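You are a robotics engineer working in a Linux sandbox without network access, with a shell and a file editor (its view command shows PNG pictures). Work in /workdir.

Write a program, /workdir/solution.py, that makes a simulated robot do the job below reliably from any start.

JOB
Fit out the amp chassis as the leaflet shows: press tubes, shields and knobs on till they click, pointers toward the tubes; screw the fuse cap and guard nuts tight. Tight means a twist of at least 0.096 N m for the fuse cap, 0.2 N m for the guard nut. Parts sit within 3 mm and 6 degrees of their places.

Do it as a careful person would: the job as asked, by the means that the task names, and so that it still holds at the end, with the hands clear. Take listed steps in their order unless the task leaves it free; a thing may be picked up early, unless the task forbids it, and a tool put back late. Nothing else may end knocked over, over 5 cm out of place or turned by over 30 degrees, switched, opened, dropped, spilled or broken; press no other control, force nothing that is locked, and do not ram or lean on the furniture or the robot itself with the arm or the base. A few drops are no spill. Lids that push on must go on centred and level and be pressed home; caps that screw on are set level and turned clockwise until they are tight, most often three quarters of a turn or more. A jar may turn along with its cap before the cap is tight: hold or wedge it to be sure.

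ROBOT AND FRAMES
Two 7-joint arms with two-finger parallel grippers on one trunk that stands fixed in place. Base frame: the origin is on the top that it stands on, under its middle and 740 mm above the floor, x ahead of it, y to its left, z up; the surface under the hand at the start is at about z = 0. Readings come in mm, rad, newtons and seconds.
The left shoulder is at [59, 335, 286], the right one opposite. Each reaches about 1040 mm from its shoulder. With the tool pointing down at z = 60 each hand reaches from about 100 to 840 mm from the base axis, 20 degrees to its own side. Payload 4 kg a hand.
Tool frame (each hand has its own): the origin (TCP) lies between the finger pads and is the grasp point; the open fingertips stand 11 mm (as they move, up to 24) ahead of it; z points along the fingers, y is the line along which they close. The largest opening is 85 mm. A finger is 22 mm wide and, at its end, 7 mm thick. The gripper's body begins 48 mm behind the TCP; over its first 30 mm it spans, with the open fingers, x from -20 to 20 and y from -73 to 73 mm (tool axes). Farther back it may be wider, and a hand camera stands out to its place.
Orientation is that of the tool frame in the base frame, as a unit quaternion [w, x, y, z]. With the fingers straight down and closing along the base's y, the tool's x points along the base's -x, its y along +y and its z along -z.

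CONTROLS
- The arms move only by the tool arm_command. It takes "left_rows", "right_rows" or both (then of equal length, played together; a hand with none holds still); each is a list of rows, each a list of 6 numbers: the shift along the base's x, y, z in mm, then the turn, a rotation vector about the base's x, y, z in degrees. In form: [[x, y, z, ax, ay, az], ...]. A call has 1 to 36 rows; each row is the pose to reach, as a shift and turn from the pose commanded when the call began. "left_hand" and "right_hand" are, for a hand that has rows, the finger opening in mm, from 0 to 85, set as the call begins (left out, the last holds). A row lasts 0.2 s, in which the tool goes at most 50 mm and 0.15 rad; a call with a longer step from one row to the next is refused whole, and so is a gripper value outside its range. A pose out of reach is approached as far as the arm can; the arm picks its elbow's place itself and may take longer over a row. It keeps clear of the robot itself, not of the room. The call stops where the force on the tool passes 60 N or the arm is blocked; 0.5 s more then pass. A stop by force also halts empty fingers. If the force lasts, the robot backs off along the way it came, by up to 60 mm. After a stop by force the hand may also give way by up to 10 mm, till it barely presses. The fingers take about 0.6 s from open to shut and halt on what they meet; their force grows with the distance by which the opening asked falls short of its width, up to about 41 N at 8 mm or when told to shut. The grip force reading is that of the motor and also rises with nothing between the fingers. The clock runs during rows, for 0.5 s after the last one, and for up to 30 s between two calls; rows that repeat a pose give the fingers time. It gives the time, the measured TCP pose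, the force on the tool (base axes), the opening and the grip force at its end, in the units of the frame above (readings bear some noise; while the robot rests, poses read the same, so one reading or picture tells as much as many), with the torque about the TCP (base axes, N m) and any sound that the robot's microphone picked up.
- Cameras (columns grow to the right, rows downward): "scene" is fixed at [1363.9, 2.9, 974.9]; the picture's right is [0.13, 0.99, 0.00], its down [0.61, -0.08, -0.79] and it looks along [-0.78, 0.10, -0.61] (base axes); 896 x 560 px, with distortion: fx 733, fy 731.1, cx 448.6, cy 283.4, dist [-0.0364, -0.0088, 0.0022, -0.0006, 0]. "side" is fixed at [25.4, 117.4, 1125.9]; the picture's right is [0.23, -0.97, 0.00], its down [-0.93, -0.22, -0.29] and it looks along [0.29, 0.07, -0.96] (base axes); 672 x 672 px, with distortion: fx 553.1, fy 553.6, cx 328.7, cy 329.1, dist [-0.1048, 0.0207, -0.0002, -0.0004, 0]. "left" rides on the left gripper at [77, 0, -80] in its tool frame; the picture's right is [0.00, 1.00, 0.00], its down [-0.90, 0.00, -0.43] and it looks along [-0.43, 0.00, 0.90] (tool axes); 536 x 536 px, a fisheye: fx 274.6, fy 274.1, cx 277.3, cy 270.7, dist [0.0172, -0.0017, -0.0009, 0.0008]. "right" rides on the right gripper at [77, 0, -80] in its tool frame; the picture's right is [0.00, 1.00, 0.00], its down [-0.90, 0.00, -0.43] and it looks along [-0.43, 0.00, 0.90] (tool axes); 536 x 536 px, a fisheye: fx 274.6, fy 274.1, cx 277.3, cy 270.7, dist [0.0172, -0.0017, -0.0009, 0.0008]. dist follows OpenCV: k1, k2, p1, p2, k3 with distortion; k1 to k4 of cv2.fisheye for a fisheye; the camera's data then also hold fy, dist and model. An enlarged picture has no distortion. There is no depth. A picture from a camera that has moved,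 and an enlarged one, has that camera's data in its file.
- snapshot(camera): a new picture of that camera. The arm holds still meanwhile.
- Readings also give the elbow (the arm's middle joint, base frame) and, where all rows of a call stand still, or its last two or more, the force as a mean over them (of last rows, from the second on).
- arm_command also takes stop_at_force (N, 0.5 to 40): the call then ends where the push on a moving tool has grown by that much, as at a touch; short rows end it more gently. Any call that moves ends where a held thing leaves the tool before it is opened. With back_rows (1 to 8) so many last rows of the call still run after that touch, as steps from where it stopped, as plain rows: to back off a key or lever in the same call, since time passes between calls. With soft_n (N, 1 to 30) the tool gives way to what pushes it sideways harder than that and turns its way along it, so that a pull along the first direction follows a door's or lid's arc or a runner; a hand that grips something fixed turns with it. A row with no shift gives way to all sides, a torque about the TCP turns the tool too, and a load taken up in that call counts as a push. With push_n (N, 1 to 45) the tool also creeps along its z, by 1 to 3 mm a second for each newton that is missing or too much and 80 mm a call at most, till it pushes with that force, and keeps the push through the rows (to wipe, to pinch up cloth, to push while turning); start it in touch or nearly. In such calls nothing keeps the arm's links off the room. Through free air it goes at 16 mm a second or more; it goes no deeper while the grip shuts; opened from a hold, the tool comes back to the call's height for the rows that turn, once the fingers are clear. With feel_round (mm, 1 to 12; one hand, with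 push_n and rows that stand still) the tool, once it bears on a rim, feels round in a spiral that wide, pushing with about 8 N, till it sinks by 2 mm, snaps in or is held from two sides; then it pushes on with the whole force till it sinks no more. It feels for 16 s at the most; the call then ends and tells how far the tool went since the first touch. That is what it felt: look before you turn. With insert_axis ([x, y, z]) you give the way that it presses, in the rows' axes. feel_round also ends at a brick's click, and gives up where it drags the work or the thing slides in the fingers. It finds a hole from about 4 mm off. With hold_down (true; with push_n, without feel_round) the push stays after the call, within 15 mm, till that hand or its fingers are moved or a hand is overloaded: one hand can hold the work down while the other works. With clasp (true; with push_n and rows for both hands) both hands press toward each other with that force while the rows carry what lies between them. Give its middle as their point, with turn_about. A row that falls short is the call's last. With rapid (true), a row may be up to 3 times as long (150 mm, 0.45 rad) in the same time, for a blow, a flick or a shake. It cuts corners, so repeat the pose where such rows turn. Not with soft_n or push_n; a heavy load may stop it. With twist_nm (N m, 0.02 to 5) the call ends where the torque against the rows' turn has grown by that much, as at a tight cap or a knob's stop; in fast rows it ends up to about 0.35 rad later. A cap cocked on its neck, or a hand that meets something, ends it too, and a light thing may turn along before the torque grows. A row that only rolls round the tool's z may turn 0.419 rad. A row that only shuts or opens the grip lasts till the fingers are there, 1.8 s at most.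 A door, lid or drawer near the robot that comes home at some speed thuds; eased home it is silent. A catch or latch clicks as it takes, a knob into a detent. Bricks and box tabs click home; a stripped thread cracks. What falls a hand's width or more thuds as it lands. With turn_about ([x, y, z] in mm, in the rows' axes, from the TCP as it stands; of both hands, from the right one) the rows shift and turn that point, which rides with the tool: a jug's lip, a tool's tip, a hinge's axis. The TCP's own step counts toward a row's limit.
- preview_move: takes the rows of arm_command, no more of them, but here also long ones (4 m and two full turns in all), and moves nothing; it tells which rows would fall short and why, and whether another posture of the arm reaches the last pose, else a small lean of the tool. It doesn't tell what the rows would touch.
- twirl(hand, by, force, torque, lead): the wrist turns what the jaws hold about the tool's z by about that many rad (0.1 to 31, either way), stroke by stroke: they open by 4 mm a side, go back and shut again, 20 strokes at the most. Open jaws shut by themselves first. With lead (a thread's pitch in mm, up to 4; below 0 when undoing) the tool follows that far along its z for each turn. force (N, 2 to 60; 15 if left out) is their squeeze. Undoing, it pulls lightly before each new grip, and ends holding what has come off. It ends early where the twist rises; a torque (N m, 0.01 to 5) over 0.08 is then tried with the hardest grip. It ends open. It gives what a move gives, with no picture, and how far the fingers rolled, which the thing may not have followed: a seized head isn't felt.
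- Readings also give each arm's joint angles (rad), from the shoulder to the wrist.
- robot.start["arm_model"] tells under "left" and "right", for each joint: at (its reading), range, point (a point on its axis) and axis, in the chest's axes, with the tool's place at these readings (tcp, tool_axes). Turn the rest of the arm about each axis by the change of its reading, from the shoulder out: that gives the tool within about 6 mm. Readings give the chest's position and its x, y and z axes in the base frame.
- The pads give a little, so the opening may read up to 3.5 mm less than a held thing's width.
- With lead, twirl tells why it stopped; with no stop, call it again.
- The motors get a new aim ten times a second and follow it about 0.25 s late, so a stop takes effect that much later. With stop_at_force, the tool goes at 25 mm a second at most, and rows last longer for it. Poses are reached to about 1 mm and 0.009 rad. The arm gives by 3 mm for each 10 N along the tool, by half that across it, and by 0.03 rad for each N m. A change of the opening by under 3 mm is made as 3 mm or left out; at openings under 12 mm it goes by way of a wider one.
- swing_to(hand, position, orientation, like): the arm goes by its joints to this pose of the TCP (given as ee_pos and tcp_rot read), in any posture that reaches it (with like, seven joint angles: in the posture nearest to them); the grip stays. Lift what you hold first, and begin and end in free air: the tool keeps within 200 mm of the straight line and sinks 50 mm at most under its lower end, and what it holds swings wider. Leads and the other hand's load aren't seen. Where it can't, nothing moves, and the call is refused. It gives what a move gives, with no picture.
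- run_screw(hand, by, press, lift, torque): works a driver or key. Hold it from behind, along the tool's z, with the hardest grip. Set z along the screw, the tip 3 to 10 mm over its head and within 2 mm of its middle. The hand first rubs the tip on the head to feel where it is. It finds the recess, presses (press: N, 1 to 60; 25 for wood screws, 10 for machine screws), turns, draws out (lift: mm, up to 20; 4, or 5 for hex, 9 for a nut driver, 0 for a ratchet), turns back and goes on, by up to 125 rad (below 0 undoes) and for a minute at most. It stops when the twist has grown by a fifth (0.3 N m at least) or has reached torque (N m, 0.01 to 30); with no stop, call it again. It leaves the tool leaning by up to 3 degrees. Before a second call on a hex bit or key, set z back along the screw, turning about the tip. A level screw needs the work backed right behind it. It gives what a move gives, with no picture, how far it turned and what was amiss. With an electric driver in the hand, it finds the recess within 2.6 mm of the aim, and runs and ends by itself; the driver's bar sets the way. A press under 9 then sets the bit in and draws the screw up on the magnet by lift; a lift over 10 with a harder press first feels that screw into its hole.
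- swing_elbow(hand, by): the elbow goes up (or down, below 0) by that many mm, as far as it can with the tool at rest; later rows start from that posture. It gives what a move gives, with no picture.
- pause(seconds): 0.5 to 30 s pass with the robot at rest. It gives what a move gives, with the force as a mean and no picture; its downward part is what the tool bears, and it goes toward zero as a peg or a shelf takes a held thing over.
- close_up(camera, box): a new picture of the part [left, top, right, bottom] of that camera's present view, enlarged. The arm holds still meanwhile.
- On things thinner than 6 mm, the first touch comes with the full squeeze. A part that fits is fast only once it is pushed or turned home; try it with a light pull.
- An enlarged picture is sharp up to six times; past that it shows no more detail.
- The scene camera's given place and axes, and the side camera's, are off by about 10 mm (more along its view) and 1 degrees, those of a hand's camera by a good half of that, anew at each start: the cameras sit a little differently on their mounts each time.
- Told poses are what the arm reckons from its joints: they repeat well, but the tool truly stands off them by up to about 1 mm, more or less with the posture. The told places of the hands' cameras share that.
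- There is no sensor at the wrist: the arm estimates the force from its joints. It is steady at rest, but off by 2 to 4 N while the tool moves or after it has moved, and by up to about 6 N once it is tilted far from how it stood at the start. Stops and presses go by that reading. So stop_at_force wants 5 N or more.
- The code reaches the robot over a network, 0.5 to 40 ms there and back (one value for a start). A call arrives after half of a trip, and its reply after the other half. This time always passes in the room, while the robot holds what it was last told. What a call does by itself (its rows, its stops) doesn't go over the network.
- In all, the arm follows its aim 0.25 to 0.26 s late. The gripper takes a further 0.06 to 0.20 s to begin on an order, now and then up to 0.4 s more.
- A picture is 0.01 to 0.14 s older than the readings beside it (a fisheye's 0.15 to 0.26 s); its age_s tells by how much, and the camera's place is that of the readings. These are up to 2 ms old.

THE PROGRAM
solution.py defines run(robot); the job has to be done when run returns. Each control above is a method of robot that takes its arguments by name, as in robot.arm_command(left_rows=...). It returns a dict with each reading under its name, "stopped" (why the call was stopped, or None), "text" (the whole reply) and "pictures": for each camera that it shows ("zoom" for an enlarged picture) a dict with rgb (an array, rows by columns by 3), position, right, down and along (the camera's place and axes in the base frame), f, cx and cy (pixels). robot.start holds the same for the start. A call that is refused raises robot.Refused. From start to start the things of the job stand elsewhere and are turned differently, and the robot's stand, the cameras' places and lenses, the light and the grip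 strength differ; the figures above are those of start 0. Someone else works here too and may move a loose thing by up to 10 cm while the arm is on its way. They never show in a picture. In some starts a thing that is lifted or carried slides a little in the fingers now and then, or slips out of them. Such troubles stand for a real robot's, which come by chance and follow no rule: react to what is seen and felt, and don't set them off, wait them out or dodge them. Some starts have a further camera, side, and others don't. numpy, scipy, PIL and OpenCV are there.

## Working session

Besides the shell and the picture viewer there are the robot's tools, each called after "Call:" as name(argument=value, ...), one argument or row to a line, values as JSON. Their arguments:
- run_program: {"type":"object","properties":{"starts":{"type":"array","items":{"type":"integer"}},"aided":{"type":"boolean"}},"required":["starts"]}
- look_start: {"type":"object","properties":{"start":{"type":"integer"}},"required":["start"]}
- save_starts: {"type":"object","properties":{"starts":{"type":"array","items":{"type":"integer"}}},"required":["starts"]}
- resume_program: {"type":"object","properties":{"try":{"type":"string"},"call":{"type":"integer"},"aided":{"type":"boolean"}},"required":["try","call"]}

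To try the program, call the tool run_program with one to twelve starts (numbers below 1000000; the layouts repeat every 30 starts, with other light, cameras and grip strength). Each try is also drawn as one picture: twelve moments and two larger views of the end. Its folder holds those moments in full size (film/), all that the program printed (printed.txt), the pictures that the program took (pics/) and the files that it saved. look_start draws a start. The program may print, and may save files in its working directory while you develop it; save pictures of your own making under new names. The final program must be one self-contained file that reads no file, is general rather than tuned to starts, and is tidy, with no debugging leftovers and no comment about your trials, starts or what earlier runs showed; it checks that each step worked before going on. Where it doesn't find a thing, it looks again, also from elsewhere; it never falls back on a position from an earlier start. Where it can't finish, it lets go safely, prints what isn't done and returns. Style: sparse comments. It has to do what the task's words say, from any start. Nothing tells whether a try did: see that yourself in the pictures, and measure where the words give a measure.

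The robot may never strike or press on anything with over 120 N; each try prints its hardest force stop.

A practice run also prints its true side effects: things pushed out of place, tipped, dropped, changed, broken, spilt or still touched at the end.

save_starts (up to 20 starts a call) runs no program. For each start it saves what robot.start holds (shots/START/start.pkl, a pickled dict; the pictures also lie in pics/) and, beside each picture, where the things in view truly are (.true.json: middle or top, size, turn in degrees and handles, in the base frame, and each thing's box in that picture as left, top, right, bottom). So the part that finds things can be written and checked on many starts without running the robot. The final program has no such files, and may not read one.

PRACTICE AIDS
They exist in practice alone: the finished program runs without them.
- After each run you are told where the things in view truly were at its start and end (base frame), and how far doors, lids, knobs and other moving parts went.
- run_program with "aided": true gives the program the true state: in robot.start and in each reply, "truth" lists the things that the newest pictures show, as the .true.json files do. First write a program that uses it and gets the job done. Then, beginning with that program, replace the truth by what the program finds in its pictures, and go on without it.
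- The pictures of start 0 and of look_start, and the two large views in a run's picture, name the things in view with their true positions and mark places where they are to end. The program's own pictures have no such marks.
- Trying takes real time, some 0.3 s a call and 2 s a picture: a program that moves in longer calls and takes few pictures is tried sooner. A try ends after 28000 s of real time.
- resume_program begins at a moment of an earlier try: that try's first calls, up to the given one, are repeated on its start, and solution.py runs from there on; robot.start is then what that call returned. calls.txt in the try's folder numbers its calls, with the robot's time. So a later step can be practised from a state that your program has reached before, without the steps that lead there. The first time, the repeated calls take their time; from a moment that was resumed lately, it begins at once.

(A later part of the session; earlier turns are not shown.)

```bash
cd /workdir && cat dev/p3_world.py dev/p4_arm.py
```

```text
# ---------------------------------------------------------------- things

def box(x0, x1, y0, y1, z0, z1):
    return (x0 + x1) / 2, (y0 + y1) / 2, (z0 + z1) / 2, (x1 - x0) / 2, (y1 - y0) / 2, (z1 - z0) / 2, 0


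def post(z0, z1, r, x=0, y=0):
    return x, y, (z0 + z1) / 2, 0, 0, (z1 - z0) / 2, r


def ring(r, n, z=0.0, x=0.0, y=0.0):
    a = np.arange(n) * 2 * np.pi / n
    return np.column_stack([x + r * np.cos(a), y + r * np.sin(a), np.full(n, z)])


def lathe(*profile, at=(0, 0)):
    return np.vstack([ring(r, 24, z, *at) for z, r in profile])


def plate(x0, x1, y0, y1, z):
    corners = np.array([(x0, y0, z), (x1, y0, z), (x1, y1, z), (x0, y1, z)], float)
    return np.linspace(corners, np.roll(corners, 1, 0), 12, endpoint=False).reshape(-1, 3)


DECK = 54
OCTALS, COLLARS = [(58, 114), (58, 62), (58, 10)], [(-16, 45), (-16, 105), (-16, 165)]
STUDS, SHAFTS, HOLDER = [(58, 184), (58, -60)], [(-78, -80), (-78, -15), (-78, 50)], (-72, -160)

# A part's frame has its origin in its foot and z toward its top; a knob points along x.
# The leaflet's frame has z out of its face and x up the sheet.
SOLIDS = {
    "power tube": [post(0, 13, 10), post(13, 37, 16.5), post(37, 86, 15), post(86, 94, 10)],
    "rectifier": [post(0, 13, 10), post(13, 52, 16.5), post(52, 80, 19), post(80, 103, 13)],
    "preamp tube": [post(0, 6, 6.5), post(6, 51, 10.5), post(51, 59, 6)],
    "shield": [post(0, 62.5, 16)],
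    "guard nut": [post(0, 4, 7.5), post(4, 13, 12.5)],
    "fuse cap": [post(0, 23, 12.2)],
    "fuse": [post(0, 32, 3)],
    "knob": [post(0, 10, 11.5), box(-13, 6, -5.6, 5.6, 9, 21), box(6, 19, -3.5, 3.5, 9, 21)],
    "guard": [box(-23, 23, -85, 85, 100, 115), box(-23, 23, 82, 85, 0, 115), box(-23, 23, -85, -82, 0, 115),
              box(-23, 23, 85, 138, 0, 2), box(-23, 23, -138, -85, 0, 2)],
    "chassis": [box(-105, 105, -210, 210, 0, DECK), box(3, 107, -212, -114, DECK, 132),
                box(-48, 9, -100, -36, DECK, 108), post(DECK, 68, 10, *HOLDER), post(68, 75, 6.5, *HOLDER),
                post(DECK, 64, 7, -72, -193), *[post(DECK, 68, 17, *s) for s in OCTALS],
                *[post(DECK, 72, 13, *s) for s in COLLARS], *[post(DECK, 74, 3, *s) for s in STUDS],
                *[post(DECK, 70, 3, *s) for s in SHAFTS]],
    "tube tray": [box(-108, 108, -98, 98, 0, 8), box(-30, 88, -95, 95, 8, 24)],
    "parts tray": [box(-143, 143, -93, 93, 0, 8), post(8, 21, 9, 30, 65)],
    "cable tray": [box(-183, 183, -59, 59, 0, 8), box(-130, 130, -50, 50, 8, 13),
                   box(-172, -130, -55, 55, 8, 21), box(130, 172, -55, 55, 8, 21)],
    "bin": [box(-154, 154, -68, 68, 0, 100)],
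    "leaflet": [box(-5, 305, -212, 212, -165, 0)],
    "table": [box(-2000, 2000, -2000, 2000, -100, 0)],
    "unseen": [box(60, 900, -900, 900, 0, 135), box(470, 900, -900, 900, 0, 200), box(510, 900, -900, 900, 0, 285)],
    "trunk": [post(0, 100, 46, 5), box(-130, 45, -40, 40, 80, 140), box(-170, 0, -30, 30, 140, 700)],
}

POINTER = np.array([(x, s * y, 21) for x, y in ((-13, 5.3), (0, 5.6), (19, 1.2)) for s in (-1, 1)])

# What the network outlines of each thing: its layer, and points whose hull is the outline.
PIECES = {
    "power tube": [("power", lathe((13, 16.3), (37, 16.3), (80, 14.7), (90, 10), (94, 3))), ("foot", lathe((1, 10), (13, 10)))],
    "rectifier": [("rectifier", lathe((13, 16.3), (66.5, 18.8), (76.5, 17), (93.5, 12), (99.5, 8), (103, 2))),
                  ("foot", lathe((1, 10), (13, 10)))],
    "preamp tube": [("preamp", lathe((6, 8), (8.5, 10.5), (46.5, 10.5), (51.5, 8), (55, 3))), ("foot", lathe((0, 6.5), (14, 6.5)))],
    "shield": [("shield", lathe((0, 15.7), (59, 15.7), (62.5, 14))), ("foot", lathe((0, 15.7), (13, 15.7))),
               ("top", lathe((62.5, 14)))],
    "guard nut": [("nut", lathe((4, 12.5), (13, 12.5))), ("foot", lathe((0, 7.5), (4, 7.5))), ("top", lathe((13, 12.5)))],
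    "fuse cap": [("cap", lathe((0, 12), (23, 12.2))), ("foot", lathe((0, 12), (5, 12))), ("top", lathe((23, 11.5)))],
    "fuse": [("fuse", lathe((0, 3.2), (32, 3.2)))],
    "knob": [("knob", np.vstack([POINTER, POINTER - 12 * UP])), ("foot", lathe((0, 11.5), (9.5, 10))), ("top", POINTER)],
    "guard": [("guard", plate(-23, 23, -85, 85, 115)), ("flange", plate(-23, 23, 85, 138, 1.5)),
              ("flange", plate(-23, 23, -138, -85, 1.5))],
    "chassis": [("deck", plate(-105, 105, -210, 210, DECK)),
                *[("socket", lathe((56.2, 19.6), (68, 14), at=s)) for s in OCTALS],
                *[("socket", lathe((55, 17.6), (72, 13), at=s)) for s in COLLARS],
                *[("socket", lathe((55, 9), (70, 5), at=s)) for s in SHAFTS],
                *[("socket", lathe((55, 4.5), (74, 4.5), at=s)) for s in STUDS],
                ("socket", lathe((55, 10), (66, 10), (75, 6.4), at=HOLDER))],
    "tube tray": [("felt", plate(-105, 105, -95, 95, 8)), ("block", plate(-30.3, 88.3, -95, 95, 23))],
    "parts tray": [("felt", plate(-140, 140, -90, 90, 8))],
    "cable tray": [("felt", plate(-180, 180, -56, 56, 8))],
    "bin": [("bin", plate(-151, 151, -64, 64, 83))],
    "leaflet": [("leaflet", plate(0, 301.5, -210.6, 210.6, 0))],
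}
PARTS = {"power tube": 2, "rectifier": 1, "guard": 1, "guard nut": 2, "preamp tube": 3, "shield": 3, "fuse": 1, "fuse cap": 1, "knob": 3}
LAYERS = list(dict.fromkeys(layer for pieces in PIECES.values() for layer, _ in pieces)) + ["core"]
LEAFLET = frame((0, 0, 4.7), turn((0, 1, 0), -60.1))


class Thing:
    """Boxes and upright cylinders in a frame."""

    def __init__(self, kind, pose, solids=None):
        self.kind, self.pose = kind, pose
        self.solids = S = np.array(solids or SOLIDS[kind], float)
        half = S[:, 3:6] + S[:, 6:] * (1, 1, 0)
        self.low, self.high = (S[:, :3] - half).min(0), (S[:, :3] + half).max(0)

    @property
    def middle(self):
        return apply(self.pose, (0, 0, self.high[2] / 2))

    @property
    def axis(self):
        return self.pose[:3, 2]

    def distance(self, P, reach=90):
        """Signed distance of points, exact up to reach."""
        L, S = (P - self.pose[:3, 3]) @ self.pose[:3, :3], self.solids
        d = np.maximum(self.low - L, L - self.high).max(-1)
        near = d < reach
        q = np.abs(L[near][:, None] - S[:, :3]) - S[:, 3:6]
        x, y, z = q[..., 0], q[..., 1], q[..., 2]
        side = np.hypot(np.maximum(x, 0), np.maximum(y, 0)) + np.minimum(np.maximum(x, y), 0) - S[:, 6]
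        d[near] = (np.hypot(np.maximum(side, 0), np.maximum(z, 0)) + np.minimum(np.maximum(side, z), 0)).min(-1)
        return d

    def skin(self):
        """Points on the surface, in the thing's frame."""
        out = []
        for x, y, z, a, b, c, r in self.solids:
            steps = [np.linspace(-h, h, int(h / 9) + 2) for h in (a, b, c)]
            flat = ring(r, 8) if r else list(itertools.product(*steps[:2]))
            out += [(x + p[0], y + p[1], z + h) for p in flat for h in steps[2]]
        return np.array(out)


def clearance(P, radii, things, reach=25):
    """The least gap between sets of balls and the things, exact up to reach."""
    gap = np.full(P.shape[:-2], float(reach))
    centre = P.mean(-2)
    size = (norm(P - centre[..., None, :]) + radii).max(-1)
    for thing in things:
        near = thing.distance(centre, 0) < size + reach
        if near.any():
            gap[near] = np.minimum(gap[near], (thing.distance(P[near], reach + radii) - radii).min(-1))
    return gap


def tip(width):
    """How far the fingertips stand ahead of the TCP."""
    return np.sqrt(57.5 ** 2 - (width / 2 - 5.7) ** 2) - 33


@functools.lru_cache(64)
def hand_balls(width):
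    """The gripper as rows of x, y, z and radius in the tool frame."""
    w, t = width / 2, tip(width)
    finger = [(x, w + y, t - z, 0) for x in (-11, -4, 4, 11) for y in (0, 7.5) for z in (0, 6, 13, 21, 30)]
    for a, b, x, r in (((w + 7, t - 12), (w + 7, t - 32), 6, 5.5), ((w + 14, t - 39), (w + 24, t - 47), 8, 8),
                       ((w + 24, t - 47), (53 + 0.24 * w, -62 - 0.56 * w), 8, 9), ((w + 4, t - 48), (13, -62), 12, 7.5)):
        finger += [(s * x, *p, r) for p in np.linspace(a, b, 3) for s in (-1, 1)]
    finger += [(0, 23, -68, 20), (0, 36, -88, 20), (-42, 5, -98.4, 14), (-42, 5, -108, 14), (58, 28, -155, 22)]
    body = [(0, 0, -68, 20), (80, 0, -94, 22), (80, 0, -104, 22), (50, 0, -112, 15), (58, 0, -155, 22),
            *[(*p, 12) for p in ring(28, 8, -111)], *[(0, 0, z, 42) for z in (-140, -170, -200)]]
    return np.vstack([finger, np.array(finger) * (1, -1, 1, 1), body])


# ---------------------------------------------------------------- arms

class Arm:
    """One arm with its gripper and camera: readings, moves, and ways that keep clear of the things."""

    def __init__(self, cell, name):
        self.cell, self.name = cell, name
        self.side = 1 if name == "left" else -1
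        self.kin = Kinematics(cell.now["arm_model"][name], vec(*cell.now["chest position"]))
        self.lens = {k: cell.now["pictures"][name][k] for k in ("f", "cx", "cy")}
        self.mount, self.offsets, self.shift = MOUNT, [], np.zeros(3)
        self.held = self.in_hand = self.gripped = None
        x, y, z = self.kin.shoulder
        self.column = Thing("column", frame((x, y, 0)), [post(0, z - 100, 50), post(z - 100, z + 45, 62)])

    def read(self, key):
        return np.array(self.cell.now[self.name + "_" + key], float)

    @property
    def told(self):
        w, *xyz = self.read("tcp_rot")
        return frame(self.read("ee_pos"), Rotation.from_quat([*xyz, w]).as_matrix())

    @property
    def bias(self):
        return self.shift + (np.mean(self.offsets, 0) if self.offsets else 0)

    @property
    def pose(self):
        return shifted(self.told, self.bias)

    @property
    def q(self):
        return self.read("joint angles")

    @property
    def width(self):
        return float(self.read("width"))

    @property
    def load(self):
        return self.pose @ self.in_hand

    def balls(self):
        rows = hand_balls(round(min(self.width, 85)))
        if self.held:
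            P = apply(self.in_hand, self.held.skin())
            rows = np.vstack([rows, np.column_stack([P, np.zeros(len(P))])])
        return rows[:, :3], rows[:, 3]

    def as_things(self):
        P = self.kin.forward(self.q)[0]
        links = [Thing("link", axis_frame(a, b - a), [post(-50, norm(b - a) + 50, 58)])
                 for a, b in ((self.kin.shoulder, P[3]), (P[3], P[5]))]
        hand = [box(-53, 98, -46, 46, -170, -76), box(-20, 20, -75, 75, -110, 25), post(-360, -100, 52)]
        return [*links, Thing("hand", self.pose, hand)]

    def obstacles(self, skip=()):
        other = [t for arm in self.cell.arms if arm is not self for t in arm.as_things()]
        return [t for t in self.cell.things if t not in skip] + other

    def link_gap(self, Q, things):
        P = self.kin.forward(Q)[0]
        s = np.linspace(0, 1, 8)[:, None]
        wrist = P[..., 5:6, :] + (P[..., 7:, :] - P[..., 5:6, :]) * s[1:3]
        links = [P[..., 3:4, :] + (P[..., k:k + 1, :] - P[..., 3:4, :]) * part for k, part in ((1, s[:5]), (5, s))]
        things = [t for t in things if t is not self.column]
        return clearance(np.concatenate([*links, wrist], -2), vec(*[58] * 13, 48, 48), things, 40)

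    def gap(self, Q, things):
        """The least gap between the arm with its load and the things, for each posture."""
        (P, _, R), (B, radii) = self.kin.forward(Q), self.balls()
        return np.minimum(clearance(B @ R.swapaxes(-1, -2) + P[..., 7:, :], radii, things), self.link_gap(Q, things))

    def posture(self, poses, things, near=None):
        """The best posture at the first pose from which the tool can go on through the others, and its cost."""
        Q, swing = self.kin.postures(poses[0])
        slack, ok, follow = self.kin.slack(Q), np.ones(len(Q), bool), Q
        for T in poses[1:]:
            follow, reached = self.kin.track(follow, T)
            slack, ok = np.minimum(slack, self.kin.slack(follow)), ok & reached
        ok &= slack > 0.1
        if ok.any():
            ok[ok] = np.minimum(self.link_gap(Q[ok], things), self.link_gap(follow[ok], things)) > 12
        if not ok.any():
            return None, np.inf
        away = np.abs(Q - (self.q if near is None else near))
        cost = 0.6 * swing + 0.25 * away.max(1) + 0.08 * away.sum(1) + 3 * np.maximum(0, 0.4 - slack) + 2 * (Q[:, 1] < -0.5)
        best = np.where(ok, cost, np.inf).argmin()
        return self.kin.track(Q[best], poses[0])[0], cost[best]

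    def route(self, goal):
        """Postures, joined by straight lines in the joints, that lead to the goal, or None."""
        things, start = self.obstacles(), self.q
        ends = self.gap(np.array([start, goal]), things)

        def free(a, b):
            Q = np.linspace(a, b, int(np.abs(b - a).sum() / 0.05) + 2)
            room = np.minimum(ends[0] + 30 * np.abs(Q - start).sum(1), ends[1] + 30 * np.abs(Q - goal).sum(1))
            need = np.minimum(room - 2, 22)
            return all((self.gap(Q[k::4], things) > need[k::4]).all() for k in range(min(4, len(Q))))

        def raised(q, by):
            P, _, R = self.kin.forward(q)
            for s in (0.33, 0.67, 1):
                q = self.kin.track(q, frame(P[7] + UP * by * s, R))[0]
            return np.clip(q, self.kin.low + 0.05, self.kin.high - 0.05)

        if free(start, goal):
            return [goal]
        for lift in (60, 130, 220):
            a, b = raised(start, lift), raised(goal, lift)
            for way in ([start, a, goal], [start, b, goal], [start, a, b, goal]):
                if all(free(*pair) for pair in zip(way, way[1:])):
                    return way[1:]
        firsts = [w for w in ([raised(start, 100)], []) if not w or free(start, w[0])][0]
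        lasts = [w for w in ([raised(goal, 100)], []) if not w or free(w[0], goal)][0]
        a, b = (firsts or [start])[0], (lasts or [goal])[0]
        rng = np.random.default_rng(0)
        vias = np.clip((a + b) / 2 + rng.normal(size=(300, 7)) * np.linspace(0.2, 1.0, 300)[:, None],
                       self.kin.low + 0.1, self.kin.high - 0.1)
        vias = vias[(self.gap(vias, things) > 24) & (self.kin.forward(vias)[0][:, 7, 0] > 100)]
        for via in vias[:60]:
            if free(a, via) and free(via, b):
                return [*firsts, via, *lasts, goal]
        return None

    def travel(self, goal):
        if goal is None:
            raise Trouble(f"the {self.name} arm does not reach there")
        for _ in range(3):
            if way := self.route(goal):
                return self.follow(way)
            self.line(lifted(self.pose, 50), stop_at_force=10)
        raise Trouble(f"the {self.name} arm finds no free way")

    def follow(self, way):
        for q in way:
            self.swing(q)

    def swing(self, goal):
        start = self.q
        if np.abs(goal - start).max() < 0.01:
            return
        P, _, R = self.kin.forward(np.linspace(start, goal, 13))
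        path = P[:, 7]
        if norm(path - np.linspace(path[0], path[-1], 13)).max() > 160 or path[:, 2].min() < path[::12, 2].min() - 35:
            self.swing((start + goal) / 2)
            return self.swing(goal)
        *xyz, w = Rotation.from_matrix(R[-1]).as_quat()
        self.cell.call("swing_to", hand=self.name, position=(path[-1] - self.bias).tolist(), orientation=[w, *xyz], like=goal.tolist())
        if self.held and self.width < self.gripped - 3:
            raise Trouble(f"the {self.held.kind} slipped out of the fingers")
        if norm(self.kin.forward(self.q)[0][3] - P[-1, 3]) > 90 or norm(self.pose[:3, 3] - path[-1]) > 12:
            raise Trouble(f"the {self.name} arm stopped on its way")

    def command(self, rows, width=None, **options):
        if width is not None:
            options[self.name + "_hand"] = float(np.clip(width, 0, 85))
        return self.cell.call("arm_command", **{self.name + "_rows": np.array(rows, float).tolist()}, **options)

    def line(self, T, step=40, width=None, **options):
        """Move the tool straight to a pose; with a width, the fingers go there first."""
        now = self.pose
        move = np.r_[T[:3, 3] - now[:3, 3], np.degrees(rotvec(T[:3, :3] @ now[:3, :3].T))]
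        n, wait = min(int(max(norm(move[:3]) / step, norm(move[3:]) / 8)) + 1, 33), 0 if width is None else 3
        return self.command([move * max(i / n, 0) for i in range(1 - wait, n + 1)], width, **options)

    def settle(self, T):
        self.line(T)
        if norm(self.pose[:3, 3] - T[:3, 3]) > 0.25:
            self.line(T)

    def grip(self, width):
        if abs(width - self.width) > 2:
            self.command([[0] * 6], width)

    def sink(self, height):
        """Lower the held part till it touches something or its foot is at the height; how far above that it stays."""
        for _ in range(2):
            if self.load[2, 3] - height > 0.6:
                self.line(lifted(self.pose, height - self.load[2, 3]), step=2, stop_at_force=6)
        return self.load[2, 3] - height

    def press(self, most):
        """Push straight down, harder and harder, till a click is heard; then ease off."""
        z, start = self.pose[:3, 2], self.read("force")[2]
        give = np.r_[-0.15 * (UP + z * z[2]), 0, 0, 0]
        for _ in range(int(most / 4) + 3):
            if self.cell.clicked or self.read("force")[2] - start > most:
                break
            self.command([2 * give, 4 * give])
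        self.command([-give * max(self.read("force")[2] - start, 0)])

    def picture(self, target, half=135):
        """An enlarged picture round a point, half a box wide in the camera's pixels."""
        X = apply(inv(self.pose @ self.mount), target)
        middle = vec(self.lens["cx"], self.lens["cy"]) + self.lens["f"] * np.arctan2(norm(X[:2]), X[2]) * unit(X[:2])
        u, v = np.clip(middle, half + 50, 486 - half).astype(int).tolist()
        shot = self.cell.call("close_up", camera=self.name, box=[u - half, v - half, u + half, v + half])["pictures"]["zoom"]
        axes = Rotation.from_matrix(np.column_stack([shot["right"], shot["down"], shot["along"]])).as_matrix()
        tool = frame(shot["position"], axes) @ inv(MOUNT)
        self.offsets = self.offsets[-30:] + [tool[:3, 3] - self.told[:3, 3]]
        return View(shot["rgb"], shot["f"], vec(shot["cx"], shot["cy"]), shifted(tool, self.shift), self.mount, X[2], self.width)

    def look(self, targets, distance, earlier=(), half=135):
        """Pictures of the points, each from a side unlike the ones before."""
        self.cell.make_way(self)
        views, things, (B, radii) = [], self.obstacles(), self.balls()
        choices = np.array(list(itertools.product(range(0, 360, 24), (-14, 2, 18), (0, 50, 120))), float)
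        R = spin(2, np.radians(choices[:, 0])) @ spin(1, np.radians(choices[:, 1])) @ DOWN
        sight = R @ MOUNT[:3, :3] @ vec(0, np.sin(AIM), np.cos(AIM))
        for target in np.array(targets, float):
            eyes = target - sight * (distance + choices[:, 2:])
            places = eyes - R @ MOUNT[:3, 3]
            others = [t for t in things if t.distance(target[None]) > 4]
            hidden = clearance(target - sight[:, None] * np.arange(20, 200, 12)[:, None], 0, others) < 5
            cost = choices[:, 2] / 70 + 4 * hidden + angle(R[:, :, 0], self.pose[:3, 0]) / 200
            for view in [*earlier, *views]:
                cost += 3 * np.exp(-(angle(eyes - target, view.eye - target) / 24) ** 2)
                cost += 0.4 * np.exp(-(angle(R[:, :, 0], view.tool[:3, 0]) / 40) ** 2)
            options = []
            for k in np.argsort(cost):
                if clearance((B @ R[k].T + places[k])[None], radii, things)[0] > 22:
                    q, effort = self.posture([frame(places[k], R[k])], things)
                    options += [(cost[k] + effort, q)] * (q is not None)
                if len(options) == 8:
                    break
            for _, q in sorted(options, key=lambda option: option[0])[:3]:
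                if way := self.route(q):
                    self.follow(way)
                    views.append(self.picture(target, half))
                    break
        return views
```

```bash
cd /workdir && cat dev/p6_plan.py dev/p7_job.py
```

```text
# ---------------------------------------------------------------- plans

# In the leaflet's order: places on the chassis, then heights of the part's foot: when it is home, where it rests before
# it is pressed or screwed, where it may catch on a ledge, and from where it is lowered; last, the tool's greatest slant.
Seat = collections.namedtuple("Seat", "places home rest ledge over slant")
SEATS = {"power tube": Seat(OCTALS[1::-1], 55.5, 56.5, 66, 84, 62), "rectifier": Seat(OCTALS[2:], 55.5, 56.5, 66, 84, 62),
         "guard": Seat(OCTALS[1:2], 54.5, 54.5, 68, 175, 0), "guard nut": Seat(STUDS, 56.5, 62.5, 74, 90, 0),
         "preamp tube": Seat(COLLARS, 55.5, 56.5, 66, 88, 62), "shield": Seat(COLLARS, 55, 56, 70, 130, 62),
         "fuse": Seat([HOLDER], 57, 57, 72, 90, 62), "fuse cap": Seat([HOLDER], 68.5, 71.5, 76, 100, 0),
         "knob": Seat(SHAFTS, 58.5, 59.5, 69, 86, 0)}
THREADS = {"guard nut": (0.22, 10), "fuse cap": (0.14, 4)}  # twist when tight, and mm of squeeze
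STANDING = ("shield", "guard nut", "fuse cap", "knob", "guard")

# Where the pads may close: lowest and highest point along the axis, width, cost, and turns about the axis.
BANDS = {"power tube": [(39, 80, 29.5, 0, [0]), (14, 36, 32.6, 1, [0])],
         "rectifier": [(52, 78, 37.6, 0, [0]), (14, 37, 32.6, 1, [0])],
         "preamp tube": [(9, 47, 21, 0, [0])], "shield": [(16, 60, 31.5, 0, [0])], "guard nut": [(7, 13, 25, 0, [0])],
         "fuse cap": [(4, 23, 24.4, 0, [0])], "fuse": [(18, 32, 6, 0, [0])], "guard": [(99, 115, 46, 0, [90])],
         "knob": [(11, 21, 11.2, 0, [0, 180]), (0, 9, 23, 2, [0, 25, -25, 180, 155, 205]), (9, 21, 32, 2, [90, 270])]}

# A hold is a part's pose in the tool frame; a goal has the part's poses that will do, and how far it is lowered to them.
Hold = collections.namedtuple("Hold", "pose width slant cost")
Grasp = collections.namedtuple("Grasp", "cost hold tool opening")
Goal = collections.namedtuple("Goal", "poses rise slant screwed", defaults=(30, 180, False))
Plan = collections.namedtuple("Plan", "cost arm part grasp goal")


def backed(T, by):
    return T @ frame((0, 0, -by))


def lifted(T, by):
    return frame((0, 0, by)) @ T


def rolled(T, degrees):
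    return T @ flat_frame(0, 0, degrees)


def tilt(T):
    return angle(T[..., :3, 2], -UP)


def spins(step):
    return np.array([flat_frame(0, 0, yaw) for yaw in range(0, 360, step)])


def symmetries(kind):
    return spins({"knob": 360, "guard": 180, "guard nut": 6}.get(kind, 15))


def hand_gap(poses, width, things):
    """The least gap between the gripper and the things, for each tool pose."""
    balls = hand_balls(round(min(width, 85)))
    return clearance(balls[:, :3] @ poses[..., :3, :3].swapaxes(-1, -2) + poses[..., None, :3, 3], balls[:, 3], things, 8)


@functools.cache
def holds(kind):
    """Ways to hold a part: by its sides, with the tool at a slant to its axis, or by its ends."""
    out, part = [], Thing(kind, np.eye(4))
    slants = [0] + [s * k for k in (15, 30, 38, 45, 52, 60, 75, 90, 110, 135, 165) for s in (-1, 1)] * (kind != "guard")
    for low, high, width, extra, turns in BANDS[kind]:
        heights, end = np.linspace(low, high, 30), tip(width)
        levels = np.linspace(low + 4, high - 4, int((high - low) / 14) + 2 - (high - low < 11))
        for slant, depth, level, yaw in itertools.product(slants, (3.5, 7, 13), levels, turns):
            R = turn((0, 1, 0), slant) @ DOWN @ turn(UP, yaw)
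            T = frame(vec(0, 0, end - depth) - R @ (3 * (kind == "knob" and yaw % 180 == 90), 0, level), R)
            x, _, z = apply(T, heights[:, None] * UP).T
            touch = heights[(np.abs(x) < 10) & (z < end - 1.5) & (z > end - 36)]
            if len(touch) and np.ptp(touch) > min(11, 0.55 * (high - low)):
                short = 1 - min(1, np.ptp(touch) / min(24, high - low))
                out.append(Hold(T, width, abs(slant), extra + 2 * short + abs(touch.mean() - part.high[2] * 0.6) / 40))
    if part.high[2] < 70:
        for depth, aside, yaw in itertools.product((4, 8, 14), (0, -3, 3, -6, 6), range(0, 360, 45 if kind == "knob" else 360)):
            R = turn((1, 0, 0), 90) @ turn(UP, yaw)
            T = frame(vec(aside, 0, tip(part.high[2]) - depth) - R @ part.middle, R)
            out.append(Hold(T, part.high[2], 180, 2.5 + abs(aside) / 6 + 3 / depth))
    return [hold for hold in out if hand_gap(inv(hold.pose)[None], hold.width + 1, [part])[0] > -1.2]


def grasps(part, things):
    """Tool poses that hold the part and keep clear of the things, the best first."""
    pose = part.pose if part.kind in ("knob", "guard") else axis_frame(part.pose[:3, 3], part.axis)
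    turned, out = pose @ symmetries(part.kind), []
    for width, group in itertools.groupby(holds(part.kind), lambda hold: hold.width):
        group = list(group)
        T = turned @ np.array([inv(hold.pose) for hold in group])[:, None]
        which, _ = keep = np.nonzero((tilt(T) < 57) & (np.abs(T[..., 2, 1]) < 0.55) & (backed(T, -tip(width))[..., 2, 3] > 1))
        T = T[keep]
        shut = hand_gap(T, width, things)
        which, T, shut = which[shut > 1], T[shut > 1], shut[shut > 1]
        for margin, extra in ((14, 0), (6, 0.8)):
            gap = np.minimum(shut, hand_gap(T, width + margin, things))
            cost = extra + 0.5 * np.maximum(0, 4 - gap) + 2 * np.abs(T[:, 2, 1]) + tilt(T) / 80
            out += [Grasp(c + group[k].cost, group[k], t, width + margin) for c, k, t, g in zip(cost, which, T, gap) if g > 1]
            which, T, shut = which[gap < 3], T[gap < 3], shut[gap < 3]
    return sorted(out, key=lambda grasp: grasp.cost)


def picking(arm, grasp, things):
    """The posture from which the arm makes the grasp, and its cost."""
    T = grasp.tool
    inward, upward = [np.array([move(T, by) for by in (6, 15, 30, 45, 60)]) for move in (backed, lifted)]
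    if min(hand_gap(inward, grasp.opening, things).min(), hand_gap(upward, grasp.hold.width, things).min()) < 0.8:
        return None, np.inf
    return arm.posture([backed(T, 60), T, lifted(T, 70)], things)


def placing(arm, hold, goal, things):
    """The cost, tool pose and first posture with which the arm best lowers a held part to the goal and lets go."""
    T = goal.poses @ inv(hold.pose)
    T = T[tilt(T) < 68]
    room = np.full(len(T), 8.0)
    moves = [(lifted, goal.rise * k / 4) for k in range(5)] + [(backed, 25), (backed, 60)] + [(rolled, 20), (rolled, -20)] * goal.screwed
    for move, by in moves:
        room = np.minimum(room, hand_gap(move(T, by), hold.width + 8, things))
        T, room = T[room > 1.5], room[room > 1.5]
    cost, options = 0.3 * (8 - room) + tilt(T) / 80, []
    for k in np.random.default_rng(0).permutation(np.argsort(cost)[:24]):
        after = [rolled(T[k], by) for by in (30, 0, -30)] if goal.screwed else [backed(T[k], 60)]
        q, effort = arm.posture([lifted(T[k], goal.rise), T[k], *after], things)
        options.append((cost[k] + effort, T[k], q))
    return min(options, key=lambda option: option[0], default=(np.inf, None, None))


def best_plan(arms, part, options, goal, things, enough=12):
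    """The arm and the grasp that best take the part to the goal, or None."""
    plans, ends, tries = [], {}, collections.Counter()
    for grasp, arm in itertools.product(options, arms):
        hold, key = grasp.hold, (arm, id(grasp.hold))
        if hold.slant > goal.slant or tries[key] > 24 or ends.get(key) == np.inf or tilt(goal.poses @ inv(hold.pose)).min() > 68:
            continue
        tries[key] += 1
        cost = picking(arm, grasp, things)[1]
        if cost < np.inf and key not in ends:
            ends[key] = placing(arm, hold, goal, things)[0]
        if cost + ends.get(key, 0) < np.inf:
            plans.append(Plan(grasp.cost + 0.6 * (cost + ends[key]), arm, part, grasp, goal))
        if len(plans) == enough or tries.total() > (120 if plans else 800):
            break
    return min(plans, key=lambda plan: plan.cost, default=None)


def free_spots(near, radius, chassis, things):
    """Flat and open places on the table or the felt, the best first."""
    x, y = chassis.pose[:2, 3]
    P = np.array(list(itertools.product(np.arange(150, x + 260, 20), np.arange(y - 480, y + 481, 20), (0, 8))))
    probe = np.vstack([ring(radius * s, 12) for s in (0.3, 0.65, 1)])
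    for height, wanted in ((3, 1), (-1.5, -1)):
        gap = np.min([t.distance(P[:, None] + probe + height * UP) for t in things], 0)
        P = P[(wanted * gap > 1).all(1)]
    room = np.min([t.distance(P + 110 * UP, 120) for t in things], 0)
    cost = norm(P - near) / 150 - room / 20 + np.maximum(0, norm(P - (59, 0, 0) - (0, 335, 0) * np.sign(P)) - 480) / 60
    spots = []
    for p in P[np.argsort(cost)]:
        spots += [p] * all(norm(p - other) > 100 for other in spots)
    return spots[:5]


def rests(part, chassis, things):
    """Goals for putting a part down: standing if it can stand, else lying, best with its top toward a shoulder."""
    length, radius = part.high[2], part.high[1]
    spots = free_spots(part.middle, max(length / 2, radius) + 22, chassis, things)
    if part.kind in STANDING:
        yield from (Goal(frame(p) @ spins(15)) for p in spots)
    for aside, (x, y, z) in itertools.product((0, 50, -50, 100, -100), spots * (part.kind != "guard")):
        heading = np.degrees(np.arctan2(335 * np.sign(y) - y, 59 - x)) + aside
        yield Goal(flat_frame(x, y, heading, z) @ frame((-length / 2, 0, radius), turn((0, 1, 0), 90)) @ spins(15))


def best_push(arms, part, things):
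    """An arm, its first posture, and tool poses between which its shut fingers slide the part to where it can be grasped."""
    skin = apply(part.pose, part.skin())
    wall = min((t for t in things if t.kind != "table"), key=lambda t: t.distance(skin).min())
    ways = [s * unit(w * (1, 1, 0)) for w in (*wall.pose[:3, :2].T, part.axis) if abs(w[2]) < 0.7 for s in (1, -1)]
    snug = min(clearance(skin[None], 0, things)[0], 0) - 1.5
    for length, way in itertools.product((20, 45, 75, 105, 140), ways):
        steps = np.linspace(0, length, length // 8 + 1)[:, None] * way
        if clearance(skin + steps[:, None], 0, things).min() < snug:
            continue
        rear = skin[skin @ way < (skin @ way).min() + 4].mean(0)
        rear += way * ((skin - rear) @ way).min()
        options = []
        for lean, aside, facing in itertools.product((0, 12, -12, 24, -24), (0, 4, -4, 8, -8), (1, -1)):
            point = vec(*rear[:2], max(rear[2] - 6, 3) + abs(lean) / 5) - 18 * way + aside * np.cross(UP, way)
            start = backed(tool_frame(point, turn(way, lean) @ -UP, facing * way), tip(0))
            along = np.array([shifted(start, step * (1 + 5 / length)) for step in steps])
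            inward = np.array([backed(start, by) for by in (0, 10, 25, 45)])
            room = min(hand_gap(along, 0, things).min(), hand_gap(inward, 0, [part, *things]).min())
            options += [(abs(aside) / 4 + abs(lean) / 24 - min(room, 4), start, along[-1])] * int(room > 1)
        if options and len(grasps(Thing(part.kind, shifted(part.pose, steps[-1])), things)) > 12:
            for (_, start, end), arm in itertools.product(sorted(options, key=lambda option: option[0]), arms):
                q = arm.posture([backed(start, 60), start, end, backed(end, 60)], things)[0]
                if q is not None:
                    return arm, q, start, end
    return None


# ---------------------------------------------------------------- the cell

FIXTURES = ("tube tray", "parts tray", "cable tray", "bin", "leaflet")
SURE = 0.4


class Cell:
    """The robot's readings and what is known of the things round it."""

    def __init__(self, robot):
        self.robot, self.now, self.clicked = robot, dict(robot.start), False
        self.fixed = {kind: Thing(kind, np.eye(4)) for kind in ("table", "trunk", "unseen")}
        self.loose, self.done = [], []
        self.arms = [Arm(self, name) for name in HANDS]

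    def call(self, name, **arguments):
        try:
            reply = getattr(self.robot, name)(**arguments)
        except self.robot.Refused as refusal:
            raise Trouble(f"{name} was refused: {refusal}") from None
        self.now.update(reply)
        self.clicked |= bool(re.search("heard:.*(snap|click)", reply["text"]))
        return reply

    @property
    def chassis(self):
        return self.fixed["chassis"]

    def seated(self, kind, place):
        return Thing(kind, self.chassis.pose @ frame((*place, SEATS[kind].home)))

    @property
    def things(self):
        return [*self.fixed.values(), *self.loose, *(arm.column for arm in self.arms), *(self.seated(*step) for step in self.done)]

    def besides(self, part):
        return [thing for thing in self.things if thing is not part]

    def make_way(self, arm):
        for other in self.arms:
            aside = frame((300, 560 * other.side, 380), turn(UP, 90 * other.side) @ DOWN)
            if other is not arm and norm(other.pose[:3, 3] - aside[:3, 3]) > 30:
                other.travel(other.posture([aside], other.obstacles())[0])

    def arm_near(self, point):
        return self.arms[int(point[1] < 0)]

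    def survey(self):
        """Find the chassis, set both cameras true by it, and find everything else."""
        arms, views = sorted(self.arms, key=lambda arm: abs(arm.pose[1, 3])), []
        for _ in range(3):
            views += arms[0].look([(290, y, 50) for y in (-110, 0, 110)], 370, views, 180)
            chassis = find_flat("chassis", views)
            if chassis and fit(chassis, views, FLAT, reaches=(25, 18, 12, 8, 5), arm=arms[0]).sureness > 0.3:
                break
        else:
            raise Trouble("the chassis is not to be seen")
        self.fixed["chassis"], views = chassis, []
        for arm in arms:
            self.calibrate(arm, arm is arms[0])
            views += self.sweep(arm)
        for kind in FIXTURES:
            self.fixed[kind] = fit(find_flat(kind, views), views, FLAT, reaches=(20, 12, 8, 5, 4))
        del self.fixed["unseen"]
        self.take_in(views)

    def calibrate(self, arm, first):
        targets = apply(self.chassis.pose, [(0, 90, 60), (-40, 0, 60), (20, 90, 60), (-50, -70, 60)] * 2)
        seen = Thing("chassis", self.chassis.pose)
        fit(seen, arm.look(targets, 250), vec(9, 9, 9, 1e-5, 1e-5, 1), reaches=(22, 16, 12, 8, 5, 4, 3, 3), arm=arm)
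        if first:
            self.chassis.pose = lifted(seen.pose, -seen.pose[2, 3])
        arm.shift += self.chassis.pose[:3, 3] - seen.pose[:3, 3]

    def sweep(self, arm, earlier=()):
        x, y = self.chassis.pose[:2, 3]
        places = [(-150, 60), (20, 20), (150, 150), (160, 330), (120, 480), (0, 500), (-160, 470), (0, 330), (-170, 250), (0, 230)]
        return arm.look([(max(x + a, 130), y + arm.side * b, 10) for a, b in places], 380, earlier, 180)

    def take_in(self, views, near=None):
        """Bring the list of loose parts up to date with the views, everywhere or near a point."""
        found = sorted((part for kind in PARTS for part in find_parts(kind, views)), key=lambda part: -part.sureness)
        seated, fixed, fresh = [self.seated(*step) for step in self.done], list(self.fixed.values()), []
        for part in found:
            if clearance(part.middle[None, None], 0, fixed)[0] > 0 and not any(same_place(part, t) for t in seated + fresh):
                fresh.append(part)
        kept = [part for part in self.loose if near is not None and norm(part.middle - near) > 70]
        self.loose = kept + [part for part in fresh if not any(same_place(part, t) for t in kept)]

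    def inspect(self, point, distance=200):
        views = self.arm_near(point).look([point] * 3, distance)
        self.take_in(views, point)
        return views

    def find(self, kind):
        """A loose part of the kind, seen from close by."""
        earlier = []
        for _ in range(6):
            parts = sorted((part for part in self.loose if part.kind == kind), key=lambda part: -part.sureness)
            parts = parts[:PARTS[kind] - sum(step[0] == kind for step in self.done)]
            if not parts:
                earlier = [view for arm in self.arms for view in self.sweep(arm, earlier)]
                self.take_in(earlier)
                continue
            if part := self.closer(max(parts, key=lambda part: part.middle[2])):
                return part
        raise Trouble(f"no {kind} is to be found")

    def closer(self, part):
        self.inspect(part.middle, 300 if part.kind == "guard" else 200)
        seen = [p for p in self.loose if p.kind == part.kind and p.sureness > SURE and norm(p.middle - part.middle) < 50]
        return min(seen, key=lambda p: norm(p.middle - part.middle), default=None)


def same_place(a, b):
    return norm(a.middle - b.middle) < (60 if a.kind == b.kind == "guard" else 11)


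# ---------------------------------------------------------------- handling

def pick(cell, plan):
    arm, part, grasp, hold = plan.arm, plan.part, plan.grasp, plan.grasp.hold
    cell.make_way(arm)
    arm.grip(grasp.opening)
    arm.travel(picking(arm, grasp, arm.obstacles([part]))[0])
    before = part.pose
    view = arm.picture(part.middle, {"guard": 180, **dict.fromkeys(SMALL, 80)}.get(part.kind, 130))
    fit(part, [view.suited(part.kind)], vec(0.3, 0.3, 0.01, 1e-4, 1e-4, 0.005), reaches=(5, 4, 3))
    if part.sureness < 0.25 or norm(part.pose[:3, 3] - before[:3, 3]) > 6:
        raise Trouble(f"the {part.kind} is not where it was")
    tool = part.pose @ inv(before) @ grasp.tool
    arm.line(backed(tool, 45))
    for _ in range(2):
        if norm(arm.pose[:3, 3] - tool[:3, 3]) > 0.5:
            arm.line(tool, step=3, stop_at_force=7)
    off = inv(arm.pose) @ tool
    if norm(off[:3, 3]) < 2:
        arm.grip(hold.width - 10)
    if norm(off[:3, 3]) >= 2 or abs(arm.width - hold.width) > 3:
        let_go(arm, grasp.opening)
        raise Trouble(f"the fingers missed the {part.kind}")
    cell.loose.remove(part)
    arm.held, arm.gripped = part, arm.width
    arm.in_hand = frame(off[:3, 3] * (1, 0, 1), turn(rotvec(off[:3, :3]) * (0, 1, 0))) @ hold.pose
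    if arm.line(lifted(arm.pose, 70), step=5, stop_at_force=25)["stopped"]:
        raise Trouble(f"the {part.kind} does not come up")


def let_go(arm, opening=None):
    arm.held = None
    arm.grip(opening or arm.width + 9)
    arm.line(backed(arm.pose, 60), step=10)


def bring(arm, goal):
    """Carry the held part to above the goal; its pose at the goal."""
    _, tool, q = placing(arm, Hold(arm.in_hand, arm.gripped, 0, 0), goal, arm.obstacles())
    arm.travel(q)
    return tool @ arm.in_hand


def put_down(cell, arm, goal):
    part, pose = arm.held, bring(arm, goal)
    arm.line(lifted(pose, 15) @ inv(arm.in_hand))
    arm.sink(pose[2, 3] - 3)
    part.pose = arm.load
    cell.loose.append(part)
    let_go(arm)


def push(cell, part, arm, q, start, end):
    cell.make_way(arm)
    arm.grip(0)
    arm.travel(q)
    arm.line(backed(start, 45))
    if not arm.line(start, step=3, stop_at_force=7)["stopped"]:
        arm.line(end, step=4, stop_at_force=9)
    part.pose = shifted(part.pose, arm.pose[:3, 3] - start[:3, 3])
    arm.line(backed(shifted(arm.pose, 2 * unit(start[:3, 3] - end[:3, 3])), 60), step=10)


def rearrange(cell, part, goal=None):
    """Put the part somewhere else, and so that it can go on from there to the goal if there is one."""
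    things = cell.besides(part)
    options = grasps(part, things)
    for rest in rests(part, cell.chassis, things) if options else ():
        plan = best_plan(cell.arms, part, options, rest, things, 6)
        if plan and (goal is None or leads_on(cell, Thing(part.kind, rest.poses[0]), goal, things)):
            pick(cell, plan)
            put_down(cell, plan.arm, rest)
            return True
    if way := best_push(cell.arms, part, things):
        push(cell, part, *way)
    return bool(way)


def leads_on(cell, part, goal, things):
    if part.axis[2] < 0.5 and not goal.slant:
        goal = Goal(frame(part.middle - UP * part.high[1]) @ spins(15))
    return best_plan(cell.arms, part, grasps(part, things), goal, things, 1)


def recover(cell):
    """After trouble, put down what a hand holds, or look for it if it has slipped out."""
    for arm in cell.arms:
        if arm.held and arm.width < arm.gripped - 3:
            below, arm.held = arm.load[:3, 3] * (1, 1, 0) + 40 * UP, None
            arm.line(lifted(arm.pose, 40), stop_at_force=10)
            cell.inspect(below, 320)
        elif arm.held:
            arm.line(lifted(arm.pose, 40), stop_at_force=10)
            arm.held.pose, hold = arm.load, Hold(arm.in_hand, arm.gripped, 0, 0)
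            for rest in rests(arm.held, cell.chassis, cell.things):
                if placing(arm, hold, rest, arm.obstacles())[0] < np.inf:
                    return put_down(cell, arm, rest)


# ---------------------------------------------------------------- fitting

def insert(cell, arm, kind, goal):
    """Lower the held part into its seat."""
    seat, pose = SEATS[kind], bring(arm, goal)
    arm.settle(lifted(pose, goal.rise) @ inv(arm.in_hand))
    arm.picture(arm.load[:3, 3], 150)
    cell.clicked, caught = False, (seat.ledge - seat.rest) / 2 + 2.5
    if arm.sink(seat.rest - 2.5) > caught:
        arm.command([[0] * 6] * 3, push_n=10, feel_round=4, insert_axis=[0, 0, -1])
        if arm.sink(seat.rest - 2.5) > caught:
            arm.line(lifted(arm.pose, goal.rise - 30), stop_at_force=15)
            raise Trouble(f"the {kind} does not go into its seat")


def press_on_top(cell, arm, part):
    hold = Hold(frame((0, 0, tip(0) + part.high[2] + 2), DOWN), 0, 0, 0)
    arm.grip(0)
    _, tool, q = placing(arm, hold, Goal(part.pose @ spins(15), 20), arm.obstacles())
    cell.loose.append(part)
    try:
        arm.travel(q)
    finally:
        cell.loose.remove(part)
    arm.line(lifted(tool, -4), step=2, stop_at_force=6)
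    arm.press(46)
    arm.line(backed(arm.pose, 60))


def screw(arm, kind):
    """Run the part down stroke by stroke, till two strokes in a row meet the full twist at once."""
    seat, (twist, squeeze), width, middle = SEATS[kind], THREADS[kind], arm.gripped, arm.pose
    things, ends = arm.obstacles(), []
    for rolls in np.outer((-1, 1), np.arange(5, 80, 5)):
        poses = np.array([rolled(lifted(middle, seat.home - seat.rest), by) for by in rolls])
        free = (hand_gap(poses, width + 9, things) > 1) & (arm.kin.slack(arm.q + np.radians(rolls)[:, None] * arm.kin.roll) > 0.15)
        ends.append(rolls[0] * max(np.cumprod(free).sum(), 3))
    arm.held, turned, full, stops = None, 0.0, 360 * (seat.rest - seat.home), 0
    while turned < 1.5 * full + 360 and stops < 2 and arm.width > width - 2:
        start = rolled(lifted(middle, -min(turned, full) / 360), ends[0])
        arm.line(start, width=width + 9)
        stopped = arm.line(rolled(start, ends[1] - ends[0]), width=width - squeeze, twist_nm=twist)["stopped"]
        stroke = angle(arm.pose[:3, 0], start[:3, 0])
        turned, stops = turned + stroke, stops + 1 if stopped and stroke < 30 else 0
        if stopped:
            arm.line(rolled(start, min(stroke + 22, ends[1] - ends[0])))
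    let_go(arm, width + 9)
    if stops < 2:
        raise Trouble(f"the {kind} does not get tight")


def fasten(cell, arm, home):
    kind = home.kind
    if kind in THREADS:
        return screw(arm, kind)
    clicks = kind not in ("guard", "fuse")
    if clicks:
        arm.press(30)
    let_go(arm)
    if clicks and not cell.clicked:
        press_on_top(cell, arm, home)
    if clicks and not cell.clicked:
        raise Trouble(f"the {kind} does not click")


def install(cell, kind, place):
    seat = SEATS[kind]
    part = cell.find(kind)
    home, things = cell.seated(kind, place), cell.besides(part)
    goal = Goal(home.pose @ symmetries(kind), seat.over - seat.home, seat.slant, kind in THREADS)
    if plan := best_plan(cell.arms, part, grasps(part, things), goal, things):
        pick(cell, plan)
        insert(cell, plan.arm, kind, goal)
        fasten(cell, plan.arm, home)
        plan.arm.picture(home.middle, 150)
        cell.done.append((kind, place))
    elif not rearrange(cell, part, goal):
        skin = apply(part.pose, part.skin())
        for other in sorted((t for t in cell.loose if t is not part), key=lambda t: t.distance(skin).min())[:3]:
            if other.distance(skin).min() < 90 and (other := cell.closer(other)) and rearrange(cell, other):
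                return
        raise Trouble(f"there is no way to take the {kind}")


def run(robot):
    cell = Cell(robot)
    steps = [(kind, place) for kind, seat in SEATS.items() for place in seat.places]
    try:
        cell.survey()
        for step in steps:
            for _ in range(9):
                try:
                    recover(cell)
                    install(cell, *step)
                except Trouble as trouble:
                    print(trouble)
                if step in cell.done:
                    break
            else:
                break
        recover(cell)
        cell.make_way(None)
    except Trouble as trouble:
        print(trouble)
    missing = [kind for kind, place in steps if (kind, place) not in cell.done]
    print("Not done: " + ", ".join(missing) if missing else "All parts are fitted.")
```

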